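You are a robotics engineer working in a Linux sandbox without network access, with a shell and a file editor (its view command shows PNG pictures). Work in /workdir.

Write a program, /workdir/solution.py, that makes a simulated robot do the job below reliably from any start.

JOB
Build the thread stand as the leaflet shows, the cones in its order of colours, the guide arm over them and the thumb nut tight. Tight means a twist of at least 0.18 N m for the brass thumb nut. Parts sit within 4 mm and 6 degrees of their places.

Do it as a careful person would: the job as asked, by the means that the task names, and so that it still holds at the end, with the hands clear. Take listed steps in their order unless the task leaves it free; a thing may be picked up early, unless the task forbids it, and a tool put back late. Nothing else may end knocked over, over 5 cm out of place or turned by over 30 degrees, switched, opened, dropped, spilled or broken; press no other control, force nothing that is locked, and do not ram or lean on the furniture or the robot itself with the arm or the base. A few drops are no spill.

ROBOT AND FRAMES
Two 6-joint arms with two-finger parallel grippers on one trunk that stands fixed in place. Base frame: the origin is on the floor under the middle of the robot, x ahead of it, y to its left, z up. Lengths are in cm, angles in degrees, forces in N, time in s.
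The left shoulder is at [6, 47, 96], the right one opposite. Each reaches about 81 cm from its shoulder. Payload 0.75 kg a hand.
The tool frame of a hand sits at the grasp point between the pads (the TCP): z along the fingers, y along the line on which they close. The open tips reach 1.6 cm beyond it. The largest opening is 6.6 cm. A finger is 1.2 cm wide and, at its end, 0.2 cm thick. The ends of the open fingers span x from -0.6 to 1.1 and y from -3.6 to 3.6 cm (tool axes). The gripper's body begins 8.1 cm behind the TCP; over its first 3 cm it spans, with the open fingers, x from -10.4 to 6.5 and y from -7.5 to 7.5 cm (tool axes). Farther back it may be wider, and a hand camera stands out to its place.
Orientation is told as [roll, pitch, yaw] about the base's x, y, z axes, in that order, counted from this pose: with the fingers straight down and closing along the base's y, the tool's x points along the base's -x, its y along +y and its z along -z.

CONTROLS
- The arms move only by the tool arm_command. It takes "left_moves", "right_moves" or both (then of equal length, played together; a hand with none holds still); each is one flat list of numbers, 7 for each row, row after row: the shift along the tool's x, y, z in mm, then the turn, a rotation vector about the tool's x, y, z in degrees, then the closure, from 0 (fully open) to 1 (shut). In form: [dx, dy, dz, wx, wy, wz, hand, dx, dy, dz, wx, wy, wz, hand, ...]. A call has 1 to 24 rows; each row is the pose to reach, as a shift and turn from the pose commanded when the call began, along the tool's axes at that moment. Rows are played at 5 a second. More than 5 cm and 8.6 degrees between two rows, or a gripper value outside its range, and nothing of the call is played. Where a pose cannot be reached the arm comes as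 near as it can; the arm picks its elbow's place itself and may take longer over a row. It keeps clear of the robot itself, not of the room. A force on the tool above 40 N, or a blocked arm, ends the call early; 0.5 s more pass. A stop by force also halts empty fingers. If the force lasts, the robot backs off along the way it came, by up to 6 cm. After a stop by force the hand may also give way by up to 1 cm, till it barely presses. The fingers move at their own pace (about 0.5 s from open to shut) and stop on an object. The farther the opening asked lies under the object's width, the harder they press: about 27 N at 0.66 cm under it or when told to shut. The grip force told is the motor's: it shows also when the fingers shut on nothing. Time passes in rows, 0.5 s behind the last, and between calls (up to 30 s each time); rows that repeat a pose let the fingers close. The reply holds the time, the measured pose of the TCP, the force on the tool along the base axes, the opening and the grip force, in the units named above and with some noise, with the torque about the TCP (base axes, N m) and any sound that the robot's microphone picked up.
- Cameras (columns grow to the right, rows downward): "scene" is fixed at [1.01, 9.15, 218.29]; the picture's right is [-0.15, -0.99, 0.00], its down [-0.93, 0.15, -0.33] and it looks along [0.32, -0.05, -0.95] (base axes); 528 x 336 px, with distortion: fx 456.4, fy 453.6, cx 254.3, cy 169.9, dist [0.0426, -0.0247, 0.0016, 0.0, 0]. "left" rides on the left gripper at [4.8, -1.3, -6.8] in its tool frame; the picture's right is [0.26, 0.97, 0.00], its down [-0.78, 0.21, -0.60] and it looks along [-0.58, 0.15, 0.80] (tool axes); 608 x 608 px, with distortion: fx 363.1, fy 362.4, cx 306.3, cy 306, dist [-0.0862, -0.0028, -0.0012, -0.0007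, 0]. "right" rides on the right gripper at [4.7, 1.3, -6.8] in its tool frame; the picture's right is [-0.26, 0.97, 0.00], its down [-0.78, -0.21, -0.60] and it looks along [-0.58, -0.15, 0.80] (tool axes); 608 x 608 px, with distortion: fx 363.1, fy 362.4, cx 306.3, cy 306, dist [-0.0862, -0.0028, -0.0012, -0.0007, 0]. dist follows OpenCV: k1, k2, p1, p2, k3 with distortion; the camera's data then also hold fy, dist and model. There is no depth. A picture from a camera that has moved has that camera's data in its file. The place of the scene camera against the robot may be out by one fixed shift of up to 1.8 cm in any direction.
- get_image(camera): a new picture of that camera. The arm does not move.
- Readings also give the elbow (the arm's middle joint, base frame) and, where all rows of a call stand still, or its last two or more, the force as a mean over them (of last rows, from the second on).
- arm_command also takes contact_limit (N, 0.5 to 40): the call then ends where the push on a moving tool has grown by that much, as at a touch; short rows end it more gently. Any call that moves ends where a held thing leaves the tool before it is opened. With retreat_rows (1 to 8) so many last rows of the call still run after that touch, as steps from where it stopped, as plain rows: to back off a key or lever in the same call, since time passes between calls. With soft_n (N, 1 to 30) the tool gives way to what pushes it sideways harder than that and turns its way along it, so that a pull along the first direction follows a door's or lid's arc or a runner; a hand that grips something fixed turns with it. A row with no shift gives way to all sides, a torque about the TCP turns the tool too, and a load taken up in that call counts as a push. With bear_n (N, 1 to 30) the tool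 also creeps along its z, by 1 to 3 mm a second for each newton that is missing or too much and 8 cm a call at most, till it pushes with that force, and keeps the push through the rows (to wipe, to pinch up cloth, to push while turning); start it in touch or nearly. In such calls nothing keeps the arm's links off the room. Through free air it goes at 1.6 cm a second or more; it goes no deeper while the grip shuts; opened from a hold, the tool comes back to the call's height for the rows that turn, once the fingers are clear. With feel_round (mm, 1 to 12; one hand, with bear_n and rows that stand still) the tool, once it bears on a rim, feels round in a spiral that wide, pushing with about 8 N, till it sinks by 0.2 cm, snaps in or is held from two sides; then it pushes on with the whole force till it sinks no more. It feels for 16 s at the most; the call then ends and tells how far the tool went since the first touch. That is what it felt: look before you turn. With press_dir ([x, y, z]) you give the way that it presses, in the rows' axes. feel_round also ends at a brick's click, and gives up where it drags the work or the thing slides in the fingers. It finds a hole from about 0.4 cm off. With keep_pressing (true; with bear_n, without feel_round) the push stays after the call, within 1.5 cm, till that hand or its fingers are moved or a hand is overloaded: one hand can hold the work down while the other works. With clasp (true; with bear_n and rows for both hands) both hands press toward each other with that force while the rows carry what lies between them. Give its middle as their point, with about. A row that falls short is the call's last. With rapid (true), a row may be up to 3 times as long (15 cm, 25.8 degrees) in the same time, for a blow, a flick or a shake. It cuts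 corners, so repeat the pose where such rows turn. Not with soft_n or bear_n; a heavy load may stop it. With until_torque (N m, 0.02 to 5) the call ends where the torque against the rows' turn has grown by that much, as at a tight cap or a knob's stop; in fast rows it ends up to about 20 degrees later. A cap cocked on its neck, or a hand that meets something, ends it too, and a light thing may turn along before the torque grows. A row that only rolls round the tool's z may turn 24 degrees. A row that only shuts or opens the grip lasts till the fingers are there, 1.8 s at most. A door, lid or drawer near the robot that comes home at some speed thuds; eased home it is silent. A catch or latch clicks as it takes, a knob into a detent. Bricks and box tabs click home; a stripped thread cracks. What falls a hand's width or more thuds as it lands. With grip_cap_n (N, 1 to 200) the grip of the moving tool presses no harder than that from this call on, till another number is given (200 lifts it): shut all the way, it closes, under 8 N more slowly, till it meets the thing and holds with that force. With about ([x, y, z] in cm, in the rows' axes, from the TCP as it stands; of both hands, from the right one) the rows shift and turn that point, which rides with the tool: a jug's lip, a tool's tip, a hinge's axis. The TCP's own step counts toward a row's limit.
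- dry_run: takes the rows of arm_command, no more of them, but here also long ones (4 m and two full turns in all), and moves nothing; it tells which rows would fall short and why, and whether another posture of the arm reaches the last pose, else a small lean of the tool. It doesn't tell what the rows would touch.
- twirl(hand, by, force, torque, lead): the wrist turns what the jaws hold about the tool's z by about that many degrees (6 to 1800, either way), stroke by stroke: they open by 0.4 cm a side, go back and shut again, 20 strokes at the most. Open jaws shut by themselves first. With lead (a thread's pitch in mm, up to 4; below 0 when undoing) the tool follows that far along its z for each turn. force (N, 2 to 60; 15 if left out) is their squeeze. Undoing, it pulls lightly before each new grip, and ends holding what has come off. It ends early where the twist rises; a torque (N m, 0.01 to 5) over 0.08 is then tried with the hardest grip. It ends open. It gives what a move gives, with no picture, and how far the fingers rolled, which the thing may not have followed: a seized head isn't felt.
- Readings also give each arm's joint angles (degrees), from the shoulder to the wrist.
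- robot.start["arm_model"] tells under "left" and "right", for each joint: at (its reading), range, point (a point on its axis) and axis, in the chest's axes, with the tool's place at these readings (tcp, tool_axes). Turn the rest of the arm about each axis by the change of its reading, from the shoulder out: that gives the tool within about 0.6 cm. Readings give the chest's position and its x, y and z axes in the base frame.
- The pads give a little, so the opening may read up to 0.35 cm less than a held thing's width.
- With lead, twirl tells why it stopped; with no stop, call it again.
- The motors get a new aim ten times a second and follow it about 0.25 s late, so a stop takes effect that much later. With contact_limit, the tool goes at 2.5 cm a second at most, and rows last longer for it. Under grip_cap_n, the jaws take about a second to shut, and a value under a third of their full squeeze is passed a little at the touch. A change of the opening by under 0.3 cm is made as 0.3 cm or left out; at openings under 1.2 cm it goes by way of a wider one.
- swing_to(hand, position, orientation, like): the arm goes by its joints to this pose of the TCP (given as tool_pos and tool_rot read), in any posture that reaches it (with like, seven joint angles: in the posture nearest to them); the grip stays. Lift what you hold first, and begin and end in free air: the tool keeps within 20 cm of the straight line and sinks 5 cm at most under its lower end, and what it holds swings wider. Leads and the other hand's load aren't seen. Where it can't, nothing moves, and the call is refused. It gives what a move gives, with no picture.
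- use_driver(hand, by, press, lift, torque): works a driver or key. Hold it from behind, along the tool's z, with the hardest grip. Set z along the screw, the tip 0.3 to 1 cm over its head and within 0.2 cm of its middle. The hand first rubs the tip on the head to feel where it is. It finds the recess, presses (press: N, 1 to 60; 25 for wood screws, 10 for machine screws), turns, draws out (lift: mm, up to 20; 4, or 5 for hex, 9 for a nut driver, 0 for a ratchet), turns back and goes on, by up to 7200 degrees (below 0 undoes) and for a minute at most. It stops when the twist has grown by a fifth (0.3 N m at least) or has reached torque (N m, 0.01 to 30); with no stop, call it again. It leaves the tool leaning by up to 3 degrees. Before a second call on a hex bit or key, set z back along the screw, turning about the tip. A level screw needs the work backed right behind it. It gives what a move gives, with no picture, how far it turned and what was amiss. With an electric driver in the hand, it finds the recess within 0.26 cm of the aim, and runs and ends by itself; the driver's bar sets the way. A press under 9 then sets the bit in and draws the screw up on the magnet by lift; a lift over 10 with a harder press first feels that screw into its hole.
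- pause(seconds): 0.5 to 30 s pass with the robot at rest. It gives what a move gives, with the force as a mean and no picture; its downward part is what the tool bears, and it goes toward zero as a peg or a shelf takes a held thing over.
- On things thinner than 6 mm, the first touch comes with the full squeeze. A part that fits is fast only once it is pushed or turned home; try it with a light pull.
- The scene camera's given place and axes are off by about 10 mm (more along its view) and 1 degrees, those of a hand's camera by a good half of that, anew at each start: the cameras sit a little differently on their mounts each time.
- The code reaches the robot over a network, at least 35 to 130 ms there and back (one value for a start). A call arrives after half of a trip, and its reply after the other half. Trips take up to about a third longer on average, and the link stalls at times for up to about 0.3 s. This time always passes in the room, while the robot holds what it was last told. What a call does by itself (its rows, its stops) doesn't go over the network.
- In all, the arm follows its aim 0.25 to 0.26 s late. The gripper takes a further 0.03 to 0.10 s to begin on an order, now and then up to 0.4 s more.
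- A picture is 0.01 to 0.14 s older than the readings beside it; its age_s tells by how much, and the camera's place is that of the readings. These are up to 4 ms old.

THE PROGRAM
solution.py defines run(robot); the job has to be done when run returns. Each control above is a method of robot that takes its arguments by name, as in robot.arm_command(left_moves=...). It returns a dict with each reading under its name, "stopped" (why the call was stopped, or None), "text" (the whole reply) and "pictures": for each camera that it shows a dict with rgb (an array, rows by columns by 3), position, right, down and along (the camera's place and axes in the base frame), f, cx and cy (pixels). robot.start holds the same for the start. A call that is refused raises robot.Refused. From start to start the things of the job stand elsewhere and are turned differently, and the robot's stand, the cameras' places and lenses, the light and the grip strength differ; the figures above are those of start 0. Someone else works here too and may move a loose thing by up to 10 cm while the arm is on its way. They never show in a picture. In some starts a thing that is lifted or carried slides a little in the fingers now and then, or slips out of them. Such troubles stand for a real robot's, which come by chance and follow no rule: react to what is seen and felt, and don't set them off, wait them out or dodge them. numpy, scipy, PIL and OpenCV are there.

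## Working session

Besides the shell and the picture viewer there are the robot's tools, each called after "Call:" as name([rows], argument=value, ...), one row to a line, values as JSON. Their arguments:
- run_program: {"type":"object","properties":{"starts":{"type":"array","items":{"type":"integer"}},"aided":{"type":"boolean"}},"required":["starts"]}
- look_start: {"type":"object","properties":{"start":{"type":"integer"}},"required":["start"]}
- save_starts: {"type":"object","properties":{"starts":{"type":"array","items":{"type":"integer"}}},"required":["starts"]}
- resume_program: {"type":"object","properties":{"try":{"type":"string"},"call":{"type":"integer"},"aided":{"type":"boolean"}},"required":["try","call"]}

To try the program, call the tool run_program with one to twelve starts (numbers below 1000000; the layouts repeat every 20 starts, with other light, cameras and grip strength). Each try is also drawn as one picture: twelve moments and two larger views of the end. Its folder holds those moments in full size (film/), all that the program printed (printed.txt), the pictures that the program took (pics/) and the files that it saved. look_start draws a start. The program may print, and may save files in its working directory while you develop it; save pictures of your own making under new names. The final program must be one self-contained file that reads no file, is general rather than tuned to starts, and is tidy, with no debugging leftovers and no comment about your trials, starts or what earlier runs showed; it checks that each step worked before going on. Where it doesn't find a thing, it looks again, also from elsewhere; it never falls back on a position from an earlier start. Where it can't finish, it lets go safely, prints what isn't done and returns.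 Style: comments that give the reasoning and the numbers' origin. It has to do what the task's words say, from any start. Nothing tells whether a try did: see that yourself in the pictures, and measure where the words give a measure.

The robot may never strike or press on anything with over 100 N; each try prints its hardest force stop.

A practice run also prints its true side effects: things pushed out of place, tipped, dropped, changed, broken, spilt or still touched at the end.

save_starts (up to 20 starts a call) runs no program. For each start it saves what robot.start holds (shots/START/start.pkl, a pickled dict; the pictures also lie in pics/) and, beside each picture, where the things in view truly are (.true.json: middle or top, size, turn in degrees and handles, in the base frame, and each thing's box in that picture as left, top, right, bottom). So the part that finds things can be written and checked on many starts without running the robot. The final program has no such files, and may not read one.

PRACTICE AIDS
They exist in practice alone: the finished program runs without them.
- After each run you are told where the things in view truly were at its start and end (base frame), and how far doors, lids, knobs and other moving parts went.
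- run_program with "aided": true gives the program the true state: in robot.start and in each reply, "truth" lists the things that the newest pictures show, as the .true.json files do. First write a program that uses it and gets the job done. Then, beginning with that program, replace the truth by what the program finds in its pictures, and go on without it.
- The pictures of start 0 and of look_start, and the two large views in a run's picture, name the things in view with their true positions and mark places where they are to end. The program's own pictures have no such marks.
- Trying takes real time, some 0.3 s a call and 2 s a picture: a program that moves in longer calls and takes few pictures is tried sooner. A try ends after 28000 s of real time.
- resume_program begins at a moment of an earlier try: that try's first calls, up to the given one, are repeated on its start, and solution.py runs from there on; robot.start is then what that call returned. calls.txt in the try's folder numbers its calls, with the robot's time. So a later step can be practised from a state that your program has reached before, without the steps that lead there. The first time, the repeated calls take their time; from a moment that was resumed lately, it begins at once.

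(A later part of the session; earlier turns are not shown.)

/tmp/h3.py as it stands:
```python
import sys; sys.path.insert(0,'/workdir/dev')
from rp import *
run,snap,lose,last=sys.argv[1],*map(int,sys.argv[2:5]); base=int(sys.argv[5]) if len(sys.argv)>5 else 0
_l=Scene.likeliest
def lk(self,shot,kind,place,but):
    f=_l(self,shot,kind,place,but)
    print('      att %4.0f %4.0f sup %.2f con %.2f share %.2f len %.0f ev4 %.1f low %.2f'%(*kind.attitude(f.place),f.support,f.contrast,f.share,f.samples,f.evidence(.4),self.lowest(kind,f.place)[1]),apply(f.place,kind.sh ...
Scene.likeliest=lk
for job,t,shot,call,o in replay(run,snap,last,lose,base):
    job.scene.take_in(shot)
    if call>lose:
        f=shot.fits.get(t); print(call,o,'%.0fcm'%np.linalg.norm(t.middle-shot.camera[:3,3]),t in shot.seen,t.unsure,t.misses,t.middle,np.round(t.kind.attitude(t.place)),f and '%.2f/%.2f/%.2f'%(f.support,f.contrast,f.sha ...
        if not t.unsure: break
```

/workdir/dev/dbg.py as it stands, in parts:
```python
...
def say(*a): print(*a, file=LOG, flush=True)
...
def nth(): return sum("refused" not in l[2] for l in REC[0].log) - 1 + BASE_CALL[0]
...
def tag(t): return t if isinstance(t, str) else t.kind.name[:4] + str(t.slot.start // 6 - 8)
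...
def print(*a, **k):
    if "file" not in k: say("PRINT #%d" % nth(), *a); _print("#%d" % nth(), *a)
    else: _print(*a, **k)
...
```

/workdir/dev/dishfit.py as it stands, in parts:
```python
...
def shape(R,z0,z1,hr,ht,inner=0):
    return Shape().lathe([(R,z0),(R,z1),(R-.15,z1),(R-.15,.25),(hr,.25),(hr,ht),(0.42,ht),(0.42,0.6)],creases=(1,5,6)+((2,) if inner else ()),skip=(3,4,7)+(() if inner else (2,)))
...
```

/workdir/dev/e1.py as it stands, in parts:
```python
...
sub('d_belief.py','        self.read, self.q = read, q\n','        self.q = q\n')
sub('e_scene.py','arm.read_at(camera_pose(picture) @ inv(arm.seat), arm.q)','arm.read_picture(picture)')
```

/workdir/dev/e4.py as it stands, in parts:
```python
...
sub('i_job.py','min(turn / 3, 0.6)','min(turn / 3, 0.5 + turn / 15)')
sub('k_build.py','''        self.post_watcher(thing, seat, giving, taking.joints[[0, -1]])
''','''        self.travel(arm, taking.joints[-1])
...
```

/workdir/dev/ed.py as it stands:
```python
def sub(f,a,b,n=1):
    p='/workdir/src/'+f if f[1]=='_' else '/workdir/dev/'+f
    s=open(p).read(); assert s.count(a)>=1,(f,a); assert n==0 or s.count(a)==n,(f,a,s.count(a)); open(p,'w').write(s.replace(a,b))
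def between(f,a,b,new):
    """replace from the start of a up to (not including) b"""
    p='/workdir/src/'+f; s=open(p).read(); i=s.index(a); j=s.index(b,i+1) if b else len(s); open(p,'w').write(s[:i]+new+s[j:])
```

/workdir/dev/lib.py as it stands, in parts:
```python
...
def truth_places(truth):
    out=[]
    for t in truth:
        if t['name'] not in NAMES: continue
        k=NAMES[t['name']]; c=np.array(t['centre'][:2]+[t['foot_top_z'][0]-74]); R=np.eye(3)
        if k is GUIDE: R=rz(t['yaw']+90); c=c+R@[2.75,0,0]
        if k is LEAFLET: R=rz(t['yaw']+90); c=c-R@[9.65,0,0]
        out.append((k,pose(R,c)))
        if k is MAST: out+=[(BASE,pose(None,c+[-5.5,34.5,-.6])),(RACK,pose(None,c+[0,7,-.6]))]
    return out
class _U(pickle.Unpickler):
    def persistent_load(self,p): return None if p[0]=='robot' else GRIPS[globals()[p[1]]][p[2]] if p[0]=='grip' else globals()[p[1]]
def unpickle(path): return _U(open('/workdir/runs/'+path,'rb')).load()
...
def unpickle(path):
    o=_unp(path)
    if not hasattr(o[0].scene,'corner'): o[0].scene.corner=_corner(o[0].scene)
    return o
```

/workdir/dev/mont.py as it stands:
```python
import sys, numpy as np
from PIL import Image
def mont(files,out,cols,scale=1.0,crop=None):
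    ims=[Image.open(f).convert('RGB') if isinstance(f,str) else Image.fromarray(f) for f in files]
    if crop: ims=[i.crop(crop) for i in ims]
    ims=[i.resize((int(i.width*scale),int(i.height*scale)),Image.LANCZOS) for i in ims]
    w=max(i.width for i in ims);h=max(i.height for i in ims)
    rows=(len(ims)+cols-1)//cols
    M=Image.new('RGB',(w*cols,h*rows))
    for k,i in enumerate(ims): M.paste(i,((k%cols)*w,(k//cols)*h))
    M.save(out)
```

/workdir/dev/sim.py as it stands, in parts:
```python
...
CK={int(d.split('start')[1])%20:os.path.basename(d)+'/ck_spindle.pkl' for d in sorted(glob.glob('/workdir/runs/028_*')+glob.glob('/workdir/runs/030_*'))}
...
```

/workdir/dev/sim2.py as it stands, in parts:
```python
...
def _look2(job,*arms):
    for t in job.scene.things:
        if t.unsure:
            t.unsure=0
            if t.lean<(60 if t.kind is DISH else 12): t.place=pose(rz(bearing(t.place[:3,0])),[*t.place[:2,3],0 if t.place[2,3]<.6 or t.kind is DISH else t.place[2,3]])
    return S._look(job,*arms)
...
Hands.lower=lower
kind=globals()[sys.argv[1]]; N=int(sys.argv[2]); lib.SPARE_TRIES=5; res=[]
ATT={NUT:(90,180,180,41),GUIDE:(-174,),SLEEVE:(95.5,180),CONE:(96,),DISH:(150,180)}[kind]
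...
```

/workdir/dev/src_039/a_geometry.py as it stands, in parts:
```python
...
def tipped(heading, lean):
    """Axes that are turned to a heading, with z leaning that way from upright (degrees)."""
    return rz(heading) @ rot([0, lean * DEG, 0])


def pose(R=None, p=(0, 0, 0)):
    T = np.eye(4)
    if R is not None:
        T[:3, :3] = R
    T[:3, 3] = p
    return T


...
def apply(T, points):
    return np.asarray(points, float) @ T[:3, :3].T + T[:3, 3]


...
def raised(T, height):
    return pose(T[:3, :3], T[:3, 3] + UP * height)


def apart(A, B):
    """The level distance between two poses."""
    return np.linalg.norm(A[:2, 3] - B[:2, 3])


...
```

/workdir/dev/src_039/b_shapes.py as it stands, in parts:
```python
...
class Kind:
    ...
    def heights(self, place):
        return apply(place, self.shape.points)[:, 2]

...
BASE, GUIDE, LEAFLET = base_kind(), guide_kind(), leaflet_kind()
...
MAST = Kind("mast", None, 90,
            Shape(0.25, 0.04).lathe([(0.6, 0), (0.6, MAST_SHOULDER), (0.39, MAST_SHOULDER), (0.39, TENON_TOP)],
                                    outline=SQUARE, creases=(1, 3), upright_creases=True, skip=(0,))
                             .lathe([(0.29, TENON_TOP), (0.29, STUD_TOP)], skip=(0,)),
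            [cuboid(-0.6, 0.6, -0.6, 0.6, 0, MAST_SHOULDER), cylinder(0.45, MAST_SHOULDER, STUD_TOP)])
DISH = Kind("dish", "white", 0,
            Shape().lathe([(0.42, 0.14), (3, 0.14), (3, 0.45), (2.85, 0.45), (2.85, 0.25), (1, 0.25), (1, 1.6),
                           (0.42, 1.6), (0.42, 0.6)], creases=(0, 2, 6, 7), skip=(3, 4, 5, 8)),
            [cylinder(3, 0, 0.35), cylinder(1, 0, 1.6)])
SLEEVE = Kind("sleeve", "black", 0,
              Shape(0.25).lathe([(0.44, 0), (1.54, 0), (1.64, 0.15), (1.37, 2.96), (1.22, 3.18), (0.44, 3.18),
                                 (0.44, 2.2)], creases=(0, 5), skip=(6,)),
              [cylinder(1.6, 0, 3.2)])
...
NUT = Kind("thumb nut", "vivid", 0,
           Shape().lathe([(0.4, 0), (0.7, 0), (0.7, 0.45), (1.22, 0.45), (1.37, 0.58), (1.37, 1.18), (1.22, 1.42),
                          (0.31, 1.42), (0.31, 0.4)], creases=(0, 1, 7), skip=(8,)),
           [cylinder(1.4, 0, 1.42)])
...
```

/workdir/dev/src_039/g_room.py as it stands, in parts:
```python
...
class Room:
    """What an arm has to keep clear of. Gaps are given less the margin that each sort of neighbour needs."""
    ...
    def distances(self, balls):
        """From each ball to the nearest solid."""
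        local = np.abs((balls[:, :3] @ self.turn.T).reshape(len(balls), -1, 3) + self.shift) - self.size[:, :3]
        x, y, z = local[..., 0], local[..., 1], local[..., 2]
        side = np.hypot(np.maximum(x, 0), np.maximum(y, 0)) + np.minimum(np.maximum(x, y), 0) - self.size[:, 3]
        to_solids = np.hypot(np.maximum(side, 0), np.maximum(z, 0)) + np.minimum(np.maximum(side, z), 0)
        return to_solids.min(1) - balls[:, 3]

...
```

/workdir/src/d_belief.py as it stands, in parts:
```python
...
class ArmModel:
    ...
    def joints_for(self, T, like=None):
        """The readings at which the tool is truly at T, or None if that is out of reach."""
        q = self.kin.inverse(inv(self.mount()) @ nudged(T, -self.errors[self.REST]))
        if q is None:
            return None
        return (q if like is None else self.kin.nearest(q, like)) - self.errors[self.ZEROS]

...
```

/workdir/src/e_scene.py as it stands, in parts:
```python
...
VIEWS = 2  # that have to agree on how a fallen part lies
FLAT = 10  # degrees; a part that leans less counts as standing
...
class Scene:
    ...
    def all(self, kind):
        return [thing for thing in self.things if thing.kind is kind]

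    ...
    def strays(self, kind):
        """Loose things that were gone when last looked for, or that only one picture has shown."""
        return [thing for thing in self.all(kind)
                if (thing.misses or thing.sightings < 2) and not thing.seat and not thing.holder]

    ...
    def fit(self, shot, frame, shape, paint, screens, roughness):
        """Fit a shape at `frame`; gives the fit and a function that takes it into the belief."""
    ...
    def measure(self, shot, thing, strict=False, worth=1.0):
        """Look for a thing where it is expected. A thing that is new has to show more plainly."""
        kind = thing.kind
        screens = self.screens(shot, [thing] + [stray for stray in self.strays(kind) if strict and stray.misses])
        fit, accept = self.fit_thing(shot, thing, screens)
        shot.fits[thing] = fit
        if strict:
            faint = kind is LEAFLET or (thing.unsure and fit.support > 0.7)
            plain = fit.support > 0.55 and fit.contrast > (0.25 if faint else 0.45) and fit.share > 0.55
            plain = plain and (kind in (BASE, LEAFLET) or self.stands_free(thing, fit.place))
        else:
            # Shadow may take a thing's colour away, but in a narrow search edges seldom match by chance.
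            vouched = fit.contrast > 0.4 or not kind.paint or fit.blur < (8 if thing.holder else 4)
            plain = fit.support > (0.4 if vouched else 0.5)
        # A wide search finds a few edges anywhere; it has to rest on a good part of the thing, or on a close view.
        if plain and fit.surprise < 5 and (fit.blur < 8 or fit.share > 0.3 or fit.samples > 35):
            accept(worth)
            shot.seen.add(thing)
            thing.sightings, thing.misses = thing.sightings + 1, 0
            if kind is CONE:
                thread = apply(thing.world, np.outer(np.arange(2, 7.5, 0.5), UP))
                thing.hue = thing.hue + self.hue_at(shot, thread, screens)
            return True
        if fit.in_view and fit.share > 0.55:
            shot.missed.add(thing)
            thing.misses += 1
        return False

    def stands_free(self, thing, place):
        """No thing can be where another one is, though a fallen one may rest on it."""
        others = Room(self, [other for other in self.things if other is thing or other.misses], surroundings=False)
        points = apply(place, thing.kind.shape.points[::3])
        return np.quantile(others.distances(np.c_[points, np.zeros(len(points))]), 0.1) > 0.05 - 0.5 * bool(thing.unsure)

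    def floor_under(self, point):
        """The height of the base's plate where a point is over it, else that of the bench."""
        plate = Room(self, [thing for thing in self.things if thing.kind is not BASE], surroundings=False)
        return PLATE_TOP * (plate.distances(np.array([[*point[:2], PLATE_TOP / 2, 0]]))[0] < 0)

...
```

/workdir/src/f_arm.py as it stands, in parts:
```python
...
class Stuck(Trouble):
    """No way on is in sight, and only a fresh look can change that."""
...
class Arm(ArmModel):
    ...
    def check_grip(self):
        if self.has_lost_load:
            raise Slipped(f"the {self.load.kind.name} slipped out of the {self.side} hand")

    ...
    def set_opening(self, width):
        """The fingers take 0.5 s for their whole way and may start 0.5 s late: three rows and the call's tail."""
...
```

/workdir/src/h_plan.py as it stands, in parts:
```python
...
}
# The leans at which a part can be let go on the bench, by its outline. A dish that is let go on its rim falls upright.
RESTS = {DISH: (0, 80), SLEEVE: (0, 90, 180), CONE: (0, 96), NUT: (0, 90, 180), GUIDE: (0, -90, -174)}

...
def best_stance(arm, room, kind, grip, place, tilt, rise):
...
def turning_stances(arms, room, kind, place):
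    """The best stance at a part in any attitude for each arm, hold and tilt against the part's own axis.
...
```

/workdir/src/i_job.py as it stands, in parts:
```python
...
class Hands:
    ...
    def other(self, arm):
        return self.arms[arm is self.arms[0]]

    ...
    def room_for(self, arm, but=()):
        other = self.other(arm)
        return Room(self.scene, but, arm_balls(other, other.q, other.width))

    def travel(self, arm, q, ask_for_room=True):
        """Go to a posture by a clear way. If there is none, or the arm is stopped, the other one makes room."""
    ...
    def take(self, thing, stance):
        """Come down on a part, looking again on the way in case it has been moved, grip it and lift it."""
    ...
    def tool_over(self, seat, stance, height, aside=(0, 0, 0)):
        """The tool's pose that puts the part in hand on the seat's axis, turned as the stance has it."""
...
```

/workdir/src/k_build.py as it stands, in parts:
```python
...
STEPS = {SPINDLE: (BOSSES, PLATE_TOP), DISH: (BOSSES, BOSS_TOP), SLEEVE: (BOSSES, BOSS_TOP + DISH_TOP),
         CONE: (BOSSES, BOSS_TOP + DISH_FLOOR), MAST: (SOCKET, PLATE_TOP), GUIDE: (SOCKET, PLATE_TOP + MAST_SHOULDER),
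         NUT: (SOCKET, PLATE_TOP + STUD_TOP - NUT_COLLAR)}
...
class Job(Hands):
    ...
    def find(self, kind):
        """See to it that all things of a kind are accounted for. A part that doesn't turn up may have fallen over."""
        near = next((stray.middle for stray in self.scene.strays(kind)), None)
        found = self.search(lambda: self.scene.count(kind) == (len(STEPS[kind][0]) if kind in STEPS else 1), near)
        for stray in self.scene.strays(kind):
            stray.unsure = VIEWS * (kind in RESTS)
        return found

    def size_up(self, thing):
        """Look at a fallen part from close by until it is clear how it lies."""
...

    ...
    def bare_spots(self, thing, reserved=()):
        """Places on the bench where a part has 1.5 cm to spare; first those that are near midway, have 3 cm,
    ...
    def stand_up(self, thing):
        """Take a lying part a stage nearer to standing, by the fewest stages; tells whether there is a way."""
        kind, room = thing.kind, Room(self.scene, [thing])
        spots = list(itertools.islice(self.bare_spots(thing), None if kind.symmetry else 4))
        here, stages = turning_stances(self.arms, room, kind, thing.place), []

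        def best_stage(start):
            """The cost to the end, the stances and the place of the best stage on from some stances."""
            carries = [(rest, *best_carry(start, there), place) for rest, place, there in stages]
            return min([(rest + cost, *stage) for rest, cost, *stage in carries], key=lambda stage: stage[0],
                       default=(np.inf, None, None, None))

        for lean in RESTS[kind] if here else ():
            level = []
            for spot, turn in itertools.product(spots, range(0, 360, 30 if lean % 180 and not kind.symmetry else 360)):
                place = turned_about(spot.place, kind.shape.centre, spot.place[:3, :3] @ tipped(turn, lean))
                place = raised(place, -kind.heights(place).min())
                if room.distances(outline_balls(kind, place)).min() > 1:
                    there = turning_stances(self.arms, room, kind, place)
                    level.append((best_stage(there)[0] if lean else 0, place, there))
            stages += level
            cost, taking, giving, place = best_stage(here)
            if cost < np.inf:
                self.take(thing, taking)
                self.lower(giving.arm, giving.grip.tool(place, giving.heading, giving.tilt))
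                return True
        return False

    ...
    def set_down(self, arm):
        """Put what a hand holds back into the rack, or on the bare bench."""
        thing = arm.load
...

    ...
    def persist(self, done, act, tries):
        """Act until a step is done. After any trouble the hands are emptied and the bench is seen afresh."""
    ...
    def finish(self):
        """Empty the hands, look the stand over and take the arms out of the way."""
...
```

View /workdir/v/a.png

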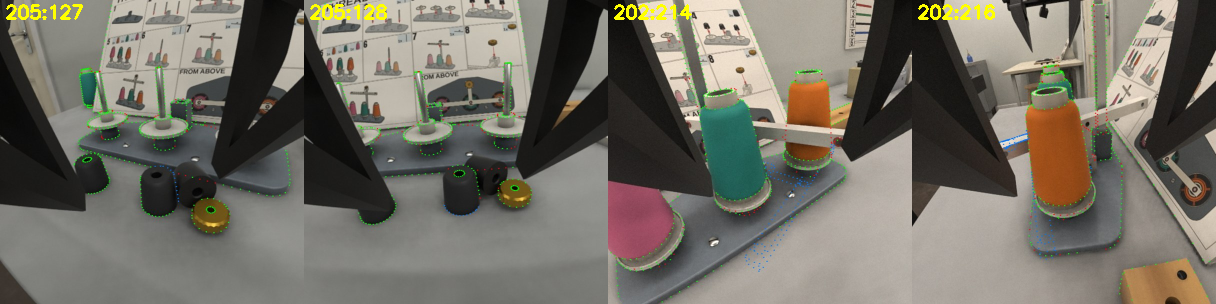

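```bash
cd /workdir; cat > /tmp/e.py <<'EOF'
from ed import *
between('e_scene.py','''    def stands_free(''','''    def floor_under(''','''    def stands_free(self, thing, place):
        """No thing can be in another one or in the bench. A fallen one may touch them, and is placed less well."""
        others = Room(self, [other for other in self.things if other is thing or other.misses], surroundings=False)
        points = apply(place, np.vstack([thing.kind.shape.centre, thing.kind.shape.points[::3]]))
        gaps = np.minimum(others.distances(np.c_[points, np.zeros(len(points))]), points[:, 2] + 0.7)
        return gaps[0] > 0 and np.quantile(gaps, 0.1) > (-0.45 if thing.unsure else 0.05)

''')
sub('e_scene.py','''            plain = plain and (kind in (BASE, LEAFLET) or self.stands_free(thing, fit.place))
''','')
sub('e_scene.py','''        # A wide search finds a few edges anywhere;''','''        if plain and (strict or thing.unsure) and kind not in (BASE, LEAFLET):
            plain = self.stands_free(thing, fit.place)
        # A wide search finds a few edges anywhere;''')
EOF
cd dev; ./py /tmp/e.py; ./py /tmp/h3.py 039_start205 298 303 335 > /tmp/o1.txt & ./py /tmp/h3.py 039_start202 478 484 494 | tail -3; wait; cat /tmp/o1.txt; sed -n 1,60p sim.py
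```

```text
      att  -24  -21 sup 0.60 con 0.69 share 0.49 len 45 ev4 9.1 low -2.68 [39.85  1.29  2.44]
      att  135   21 sup 0.75 con 0.76 share 0.29 len 21 ev4 7.3 low -2.47 [32.08  3.67 -0.07]
493 216 24cm False 2 2 [50.93 -9.67  0.9 ] [20.  0.] 0.23/0.00/0.22 (array([52.5, -8.3,  5. ]), 90, 28.0)
      att   89  174 sup 0.43 con 0.35 share 0.69 len 11 ev4 0.3 low -0.00 [42.42 -1.57  2.7 ]
      att   54  146 sup 0.56 con 0.52 share 0.41 len 11 ev4 1.9 low 0.41 [48.65  5.94  3.41]
      att   39   93 sup 0.73 con 0.69 share 0.78 len 14 ev4 4.6 low -0.33 [37.49 -1.25  1.22]
306 126 34cm True 2 0 [37.48 -1.23  1.24] [39. 94.] 0.73/0.66/0.77 (array([38.1, -0.9,  1.5]), 95, 129.0)
      att   38   99 sup 0.66 con 0.50 share 0.76 len 32 ev4 8.2 low 0.14 [37.12 -0.91  1.71]
309 127 16cm True 1 0 [37.17 -0.89  1.67] [38. 99.] 0.65/0.49/0.75 (array([38.1, -0.9,  1.5]), 95, 129.0)
      att   37   98 sup 0.67 con 0.66 share 0.74 len 27 ev4 7.4 low 0.04 [37.26 -0.84  1.58]
311 128 18cm True 0 0 [37.27 -0.86  1.56] [38. 99.] 0.66/0.64/0.74 (array([38.1, -0.9,  1.5]), 95, 129.0)
"""Planner-only simulation from a post-survey checkpoint. usage: sim.py seed0 seed1 [layouts]; seed 0 = no perturbation"""
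from lib import *
CK={int(d.split('start')[1])%20:os.path.basename(d)+'/ck_spindle.pkl' for d in sorted(glob.glob('/workdir/runs/028_*')+glob.glob('/workdir/runs/030_*'))}
OUT=[]; G={}
import lib
def print(*a): OUT.append(" ".join(map(str,a)))
lib.print=print
def _play(s,commands):
    s.command=commands[-1]; q=s.q
    for _ in range(3): q=s.command-s.band(q,s.way)
    s.q=q; s.width=s.grip.width-0.1 if s.closure>0.99 else s.opening
def _swing(s,q,splits=3): s.command,s.way=s.swing_command(q,s.q); s.q=q; s.synced=True
Arm.play,Arm.swing,Arm.learn=_play,_swing,lambda *a:None
Arm.settle=lambda s,goal,*a,**k: s.line(goal)
class FS: pass
def _look(job,*arms):
    f=FS(); f.seen=set(job.scene.things)
    for t in job.scene.things:
        t.sightings+=1
        if t in G.get('moved',{}): t.place=G['moved'].pop(t)
        t.misses=0
    return [f]
Hands.look=_look; Hands.check_load=lambda *a,**k:None; Hands.blind_side=lambda *a: np.array([.01,0,0])
def disturb(job,thing):
    rng=G['rng']
    for _ in range(200):
        p=pose(None,rz(rng.uniform(0,360))[:,0]*rng.uniform(3,10))@thing.place@pose(rz(rng.uniform(-20,20)))
        pts=apply(p,thing.kind.shape.points[::3])
        if pts[:,0].min()>24.5 and pts[:,1].max()<36 and pts[:,1].min()>-42 and Room(job.scene,[thing]).distances(np.c_[pts,np.zeros(len(pts))]).min()>1.0:
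            G['moved']={thing:p}; print('MOVED',thing.kind.name,thing.place[:2,3].round(),p[:2,3].round()); return
_take=Hands.take
def take(job,thing,st):
    if not thing.seat:
        G['n']-=1
        if G['n']==0: disturb(job,thing)
    G['takes']+=1; G['worst']=max(G['worst'],st.cost); _take(job,thing,st)
Hands.take=take
_put=Hands.put
def put(job,seat,st,*a):
    G['worst']=max(G['worst'],st.cost)
    if not seat.parent: print('relay',st.arm.load.kind.name,seat.place[:2,3].round())
    k=st.arm.load.kind; r=_put(job,seat,st,*a)
    if not job.watcher and seat.parent: print('unwatched',k.name)
    return r
Hands.put=put
def sim(layout,seed):
    job,=unpickle(CK[layout]); OUT.clear(); t0=time.process_time()
    G.update(rng=np.random.default_rng(100*seed+layout),takes=0,worst=0,moved={}); G['n']=G['rng'].integers(1,12) if seed else -1
    if seed:
        for a in job.arms: a.errors[a.ZEROS]+=G['rng'].normal(0,[.7,.7,.7,2,2,2])
    ok='ok  '
    try:
        for kind in STEPS: job.install(kind)
        Spanner(job,job.scene.one(NUT))
    except Trouble as t: ok='FAIL'; print(t)
    msgs=[m for i,m in enumerate(OUT) if m not in OUT[:i]]
    sys.stdout.write('%s L%d s%d takes %d worst %.1f cpu %.0f | %s\n'%(ok,layout,seed,G['takes'],G['worst'],time.process_time()-t0,'; '.join(msgs))); sys.stdout.flush()
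    return job
if __name__=='__main__':
    for seed in range(int(sys.argv[1]),int(sys.argv[2])):
```

```bash
cd /workdir; cat > /tmp/e.py <<'EOF'
from ed import *
sub('lib.py',"    return o\n","    o[0].__dict__.setdefault('eyes',[]); [a.__dict__.setdefault('failures',[]) for a in o[0].arms]\n    return o\n")
sub('sim2.py',"60 if t.kind is DISH","85 if t.kind is DISH")
sub('sim2.py',"lib.SPARE_TRIES=5","lib.SPARE_TRIES=7")
EOF
cd dev; ./py /tmp/e.py; (timeout 280 ./py sim2.py DISH 3 0 1 2 > /tmp/o1.txt 2>&1 &  timeout 280 ./py sim2.py DISH 3 5 6 7 > /tmp/o2.txt 2>&1; wait); cat /tmp/o1.txt /tmp/o2.txt
```

```text
FAIL L0.0 lean 180 at [49. 18.  2.] rel [-6. 18.] aim -119 spare 0.6 takes 2 worst 1.7 cpu 34 | the dish lies where no hand can stand it up
FAIL L0.1 lean 150 at [34.  8.  2.] rel [-21.   8.] aim 100 spare 2.3 takes 2 worst 1.7 cpu 36 | the dish lies where no hand can stand it up
FAIL L0.2 lean 180 at [43. 20.  2.] rel [-11.  20.] aim -123 spare 3.1 takes 2 worst 1.7 cpu 33 | the dish lies where no hand can stand it up
FAIL L1.0 lean 180 at [53. 20.  2.] rel [ 9. 25.] aim -170 spare 3.4 takes 2 worst 0.7 cpu 46 | the dish lies where no hand can stand it up
FAIL L1.1 lean 180 at [37.  4.  2.] rel [-8.  9.] aim 27 spare 0.7 takes 2 worst 1.2 cpu 40 | the dish lies where no hand can stand it up
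FAIL L5.0 lean 150 at [34. 32.  2.] rel [-10.  27.] aim -71 spare 0.9 takes 2 worst 0.6 cpu 43 | the dish lies where no hand can stand it up
FAIL L5.1 lean 150 at [28. 17.  2.] rel [-16.  12.] aim -83 spare 4.7 takes 2 worst 0.6 cpu 45 | the dish lies where no hand can stand it up
FAIL L5.2 lean 180 at [37. 18.  2.] rel [-7. 13.] aim -7 spare -0.0 takes 2 worst 0.6 cpu 45 | the dish lies where no hand can stand it up
FAIL L6.0 lean 180 at [55. 25.  2.] rel [ 6. 20.] aim 112 spare 0.7 takes 2 worst 0.8 cpu 34 | the dish lies where no hand can stand it up
```

```bash
cd /workdir/dev; cat > /tmp/h4.py <<'EOF'
import sys; sys.path.insert(0,'/workdir/dev')
from sim import *
import builtins
P=builtins.print
job,=unpickle(CK[0]); t=job.scene.all(DISH)[0]; room=Room(job.scene,job.scene.things[3:]); kind=DISH
for lean in (180,150,90,84,80,70,50,0):
  out=set()
  for turn in range(0,360,30 if lean%180 else 360):
    p=pose(tipped(turn,lean),[38,8,0]); p=raised(p,-kind.heights(p).min())
    out|={(k[2],round(o.tilt)) for k,o in turning_stances(job.arms,room,kind,p).items()}
  P(lean,sorted(out))
EOF
./py /tmp/h4.py; grep -n "^def tipped" -A6 ../src/a_geometry.py;  grep -n "^def grip_axes" -A8 ../src/a_geometry.py; grep -n "STANDUP\|LOWER\|TAKE\|stood\|REVIEW\|TROUBLE" ../runs/039_start200/dbg.txt | sed -n 1,50p | cut -c1-200
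```

```text
180 [(-171, 9), (-161, 19), (-151, 29), (-141, 39), (-131, 49), (139, -41), (149, -31), (159, -21), (169, -11), (179, -1)]
150 [(-171, -21), (-171, 39), (-161, -11), (-161, 49), (-151, -1), (-141, 9), (-131, 19), (-121, 29), (-111, 39), (-101, 49), (109, -41), (119, -31), (129, -21), (139, -11), (149, -1), (159, 9), (169, 19), (179, -31), (179, 29)]
90 [(-141, -51), (-131, -41), (-121, -31), (-111, -21), (-101, -11), (-91, -1), (-81, 9), (-71, 19), (-61, 29), (-51, 39), (-41, 49), (-31, 59), (39, -51), (49, -41), (59, -31), (69, -21), (79, -11), (89, -1), (99, 9), (109, 19), (119, 29), (129, 39), (139, 49), (149, 59)]
84 [(-131, -51), (-121, -41), (-111, -31), (-101, -21), (-91, -11), (-81, -1), (-71, 9), (-61, 19), (-51, 29), (-41, 39), (-31, 49), (-21, 59), (29, -51), (39, -41), (49, -31), (59, -21), (69, -11), (79, -1), (89, 9), (99, 19), (109, 29), (119, 39), (129, 49), (139, 59)]
80 [(-131, -51), (-121, -41), (-111, -31), (-101, -21), (-91, -11), (-81, -1), (-71, 9), (-61, 19), (-51, 29), (-41, 39), (-31, 49), (-21, 59), (29, -51), (39, -41), (49, -31), (59, -21), (69, -11), (79, -1), (89, 9), (99, 19), (109, 29), (119, 39), (129, 49), (139, 59)]
70 [(-121, -51), (-111, -41), (-101, -31), (-91, -21), (-81, -11), (-71, -1), (-61, 9), (-51, 19), (-41, 29), (-31, 39), (-21, 49), (-11, 59), (19, -51), (29, -41), (39, -31), (49, -21), (59, -11), (69, -1), (79, 9), (89, 19), (99, 29), (109, 39), (119, 49), (129, 59)]
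50 [(-101, -51), (-91, -41), (-81, -31), (-71, -21), (-61, -11), (-51, -1), (-41, 9), (-31, 19), (-21, 29), (-11, 39), (-1, 49), (9, -41), (9, 59), (19, -31), (29, -21), (39, -11), (49, -1), (59, 9), (69, 19), (79, 29), (89, 39), (99, 49), (109, 59)]
0 []
45:def tipped(heading, lean):
46-    """Axes that are turned to a heading, with z leaning that way from upright (degrees)."""
47-    return rz(heading) @ rot([0, lean * DEG, 0])
48-
49-
50-def pose(R=None, p=(0, 0, 0)):
51-    T = np.eye(4)
114:def grip_axes(heading, tilt):
115-    """Tool axes with level jaws, the fingers `tilt` degrees from straight down toward `heading`.
116-
117-    The hand camera is then under the fingers, where it sees a held part's foot and the seat below."""
118-    return tipped(heading, -tilt) @ FINGERS_DOWN
119-
120-
121-def to_rpy(R):
122-    return Rotation.from_matrix(R @ FINGERS_DOWN).as_euler("xyz", degrees=True)
48:TAKE #32 spin16 [ 59.97 -29.59   0.6 ] right tilt 50 heading -20 grip [0.  0.  8.2] cost 2.0 cpu 36
86:TAKE #67 spin15 [ 60.   -25.02   0.6 ] right tilt 28 heading 10 grip [0.  0.  8.2] cost 0.5 cpu 53
123:TAKE #99 spin14 [ 60.08 -20.48   0.61] right tilt 10 heading 26 grip [0.  0.  8.2] cost 0.1 cpu 71
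159:TAKE #130 dish4 [61.11 20.   -0.  ] left tilt 28 heading 24 grip [0.   0.   1.35] cost 0.8 cpu 89
202:  REVIEW o67 dish4 unsure 1 seen True [58.79  9.75  1.73] att 137 178 sup 0.75 con 0.98 None
206:  REVIEW o68 dish4 unsure 0 seen True [58.79  9.77  1.73] att 137 178 sup 0.74 con 0.97 None
208:STANDUP #164 dish4 [58.79  9.77  1.73] att 137 177 cpu 122
209:TAKE #164 dish4 [58.82  9.74  2.6 ] left tilt 49.0 heading 337 grip [0.  0.  0.3] cost 4.6 cpu 133
212:TROUBLE in travel 165 Trouble no clear way for the left arm
216:STANDUP #165 dish4 [58.79  9.77  1.73] att 137 177 cpu 141
217:TAKE #165 dish4 [58.82  9.74  2.6 ] left tilt 49.0 heading 337 grip [0.  0.  0.3] cost 4.6 cpu 149
227:TROUBLE in take 172 Trouble the dish isn't where it was
238:STANDUP #178 dish4 [58.71  9.9   1.78] att 136 178 cpu 153
239:TAKE #178 dish4 [58.73  9.88  2.65] left tilt 49.0 heading 336 grip [0.  0.  0.3] cost 4.5 cpu 163
248:TROUBLE in take 184 Trouble the dish isn't where it was
259:STANDUP #190 dish4 [58.71  9.89  1.77] att 140 179 cpu 166
260:TAKE #190 dish4 [58.73  9.88  2.64] left tilt 49.0 heading 340 grip [0.  0.  0.3] cost 4.1 cpu 175
264:TROUBLE in travel 192 Trouble no clear way for the left arm
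268:STANDUP #192 dish4 [58.71  9.89  1.77] att 140 179 cpu 191
269:TAKE #192 dish4 [58.73  9.88  2.64] left tilt 49.0 heading 340 grip [0.  0.  0.3] cost 4.1 cpu 200
271:TROUBLE in travel 192 Trouble no clear way for the left arm
275:STANDUP #192 dish4 [58.71  9.89  1.77] att 140 179 cpu 215
276:TAKE #192 dish4 [58.73  9.88  2.64] left tilt 49.0 heading 340 grip [0.  0.  0.3] cost 4.1 cpu 224
278:TROUBLE in travel 192 Trouble no clear way for the left arm
282:STANDUP #192 dish4 [58.71  9.89  1.77] att 140 179 cpu 241
283:TAKE #192 dish4 [58.73  9.88  2.64] left tilt 49.0 heading 340 grip [0.  0.  0.3] cost 4.1 cpu 251
285:TROUBLE in travel 192 Trouble no clear way for the left arm
289:STANDUP #192 dish4 [58.71  9.89  1.77] att 140 179 cpu 266
290:TAKE #192 dish4 [58.73  9.88  2.64] left tilt 49.0 heading 340 grip [0.  0.  0.3] cost 4.1 cpu 274
292:TROUBLE in travel 192 Trouble no clear way for the left arm
296:STANDUP #192 dish4 [58.71  9.89  1.77] att 140 179 cpu 290
297:TAKE #192 dish4 [58.73  9.88  2.64] left tilt 49.0 heading 340 grip [0.  0.  0.3] cost 4.1 cpu 299
299:TROUBLE in travel 192 Trouble no clear way for the left arm
303:STANDUP #192 dish4 [58.71  9.89  1.77] att 140 179 cpu 318
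304:TAKE #192 dish4 [58.73  9.88  2.64] left tilt 49.0 heading 340 grip [0.  0.  0.3] cost 4.1 cpu 329
306:TROUBLE in travel 192 Trouble no clear way for the left arm
310:STANDUP #192 dish4 [58.71  9.89  1.77] att 140 179 cpu 348
311:TAKE #192 dish4 [58.73  9.88  2.64] left tilt 49.0 heading 340 grip [0.  0.  0.3] cost 4.1 cpu 357
313:TROUBLE in travel 192 Trouble no clear way for the left arm
317:STANDUP #192 dish4 [58.71  9.89  1.77] att 140 179 cpu 374
318:TAKE #192 dish4 [58.73  9.88  2.64] left tilt 49.0 heading 340 grip [0.  0.  0.3] cost 4.1 cpu 386
320:TROUBLE in travel 192 Trouble no clear way for the left arm
324:STANDUP #192 dish4 [58.71  9.89  1.77] att 140 179 cpu 404
325:TAKE #192 dish4 [58.73  9.88  2.64] left tilt 49.0 heading 340 grip [0.  0.  0.3] cost 4.1 cpu 413
327:TROUBLE in travel 192 Trouble no clear way for the left arm
331:STANDUP #192 dish4 [58.71  9.89  1.77] att 140 179 cpu 431
332:TAKE #192 dish4 [58.73  9.88  2.64] left tilt 49.0 heading 340 grip [0.  0.  0.3] cost 4.1 cpu 440
334:TROUBLE in travel 192 Trouble no clear way for the left arm
338:STANDUP #192 dish4 [58.71  9.89  1.77] att 140 179 cpu 458
339:TAKE #192 dish4 [58.73  9.88  2.64] left tilt 49.0 heading 340 grip [0.  0.  0.3] cost 4.1 cpu 467
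```

```bash
cd /workdir; cat > /tmp/e.py <<'EOF'
from ed import *
sub('h_plan.py','''# The leans at which a part can be let go on the bench, by its outline. A dish that is let go on its rim falls upright.
RESTS = {DISH: (0, 80), ''','''# The leans at which a part can be let go on the bench, by its outline. A dish falls upright from up to 84 degrees.
RESTS = {DISH: (50, 80), ''')
sub('k_build.py','''level.append((best_stage(there)[0] if lean else 0, place, there))''','''level.append((0 if 0 <= lean < 90 else best_stage(there)[0], place, there))''')
EOF
cd dev; ./py /tmp/e.py; cat > m14.py <<'EOF'
def ticket():
    for n in range(1000):
        try: os.mkdir("/workdir/dev/tickets/%d" % n); return n
        except FileExistsError: pass
def main(robot):
    """After the survey: drop one part again and again from low heights, and get it to stand again."""
    n = ticket(); kind = KINDS_TO_DROP[n % len(KINDS_TO_DROP)]; rng = np.random.default_rng(n); say("TICKET", n, kind.name)
    job = Job(robot); job.persist(lambda: job.scene.all(MAST), job.survey, 3); job.seats[kind] = []
    scene, state = job.scene, dict(left=DROPS)
    def act():
        job.find(kind)
        parts = [t for t in scene.all(kind) if t not in scene.strays(kind)]
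        parts = [t for t in parts if job.size_up(t)]
        lying = [t for t in parts if t.lean > FLAT]
        if any(map(job.stand_up, lying)): return
        if lying:
            for t in lying: t.unsure = VIEWS
            raise Stuck("lies where no hand can stand it up")
        if len(parts) < len(STEPS[kind][0]): raise Stuck("not found")
        t = min(parts, key=lambda t: apart(t.place, job.midway))
        taking = job.taking(t)
        if not taking: raise Stuck("no stance")
        want = rng.choice([10, 28, 43, 50]); st = min(taking.values(), key=lambda s: s.cost + abs(s.tilt - want) / 8)
        job.take(t, st); arm = st.arm
        print("UP", tag(t), "left", state["left"])
        if not state["left"]:
            job.set_down(arm); state["left"] = -1; return
        state["left"] -= 1
        spots = list(job.bare_spots(t))[:3]; spot = spots[rng.integers(len(spots))]
        option = best_stance(arm, job.room_for(arm), kind, st.grip, spot.place, st.tilt, 5) or st
        job.travel(arm, arm.joints_for(job.tool_over(spot, option, rng.uniform(3, 13))))
        say("DROP #%d" % nth(), tag(t), t.middle)
        arm.set_opening(arm.grip.width + 0.6); arm.set_opening(0); arm.check_grip()
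    try: job.persist(lambda: state["left"] < 0, act, 6 * DROPS)
    except Trouble as e: print("giving up", e)
    job.finish()
KINDS_TO_DROP, DROPS = (NUT, NUT, NUT, GUIDE, NUT, SLEEVE, NUT, DISH), 4
EOF
(timeout 200 ./py sim2.py DISH 3 0 1 > /tmp/o1.txt 2>&1 &  timeout 200 ./py sim2.py DISH 3 5 6 > /tmp/o2.txt 2>&1; wait); cat /tmp/o1.txt /tmp/o2.txt; rm -rf tickets; mkdir tickets; ./mk.sh m14
```

```text
ok   L0.0 lean 180 at [49. 18.  2.] rel [-6. 18.] aim -119 spare 0.6 takes 5 worst 1.8 cpu 31 | ->80@[44. 17.]l; relay dish [40. -2.]
ok   L0.1 lean 150 at [34.  8.  2.] rel [-21.   8.] aim 100 spare 2.3 takes 5 worst 5.1 cpu 23 | ->50@[45. 13.]l; relay dish [40. -2.]
ok   L0.2 lean 180 at [43. 20.  2.] rel [-11.  20.] aim -123 spare 3.1 takes 5 worst 1.7 cpu 33 | ->80@[44. 16.]l; relay dish [40. -2.]
ok   L1.0 lean 180 at [53. 20.  2.] rel [ 9. 25.] aim -170 spare 3.4 takes 4 worst 1.9 cpu 27 | ->80@[ 34. -16.]l
ok   L1.1 lean 180 at [37.  4.  2.] rel [-8.  9.] aim 27 spare 0.7 takes 4 worst 1.3 cpu 28 | ->80@[ 34. -18.]r
ok   L5.0 lean 150 at [34. 32.  2.] rel [-10.  27.] aim -71 spare 0.9 takes 4 worst 3.0 cpu 23 | ->50@[35. 24.]l
ok   L5.1 lean 150 at [28. 17.  2.] rel [-16.  12.] aim -83 spare 4.7 takes 4 worst 1.1 cpu 27 | ->80@[33. 18.]l
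ok   L5.2 lean 180 at [37. 18.  2.] rel [-7. 13.] aim -7 spare -0.0 takes 4 worst 1.4 cpu 36 | ->80@[34.  2.]l
ok   L6.0 lean 180 at [55. 25.  2.] rel [ 6. 20.] aim 112 spare 0.7 takes 4 worst 4.8 cpu 24 | ->80@[39.  8.]l
ok   L6.1 lean 180 at [40. 10.  2.] rel [-10.   5.] aim -123 spare 0.6 takes 4 worst 1.5 cpu 27 | ->80@[44. 25.]l
```

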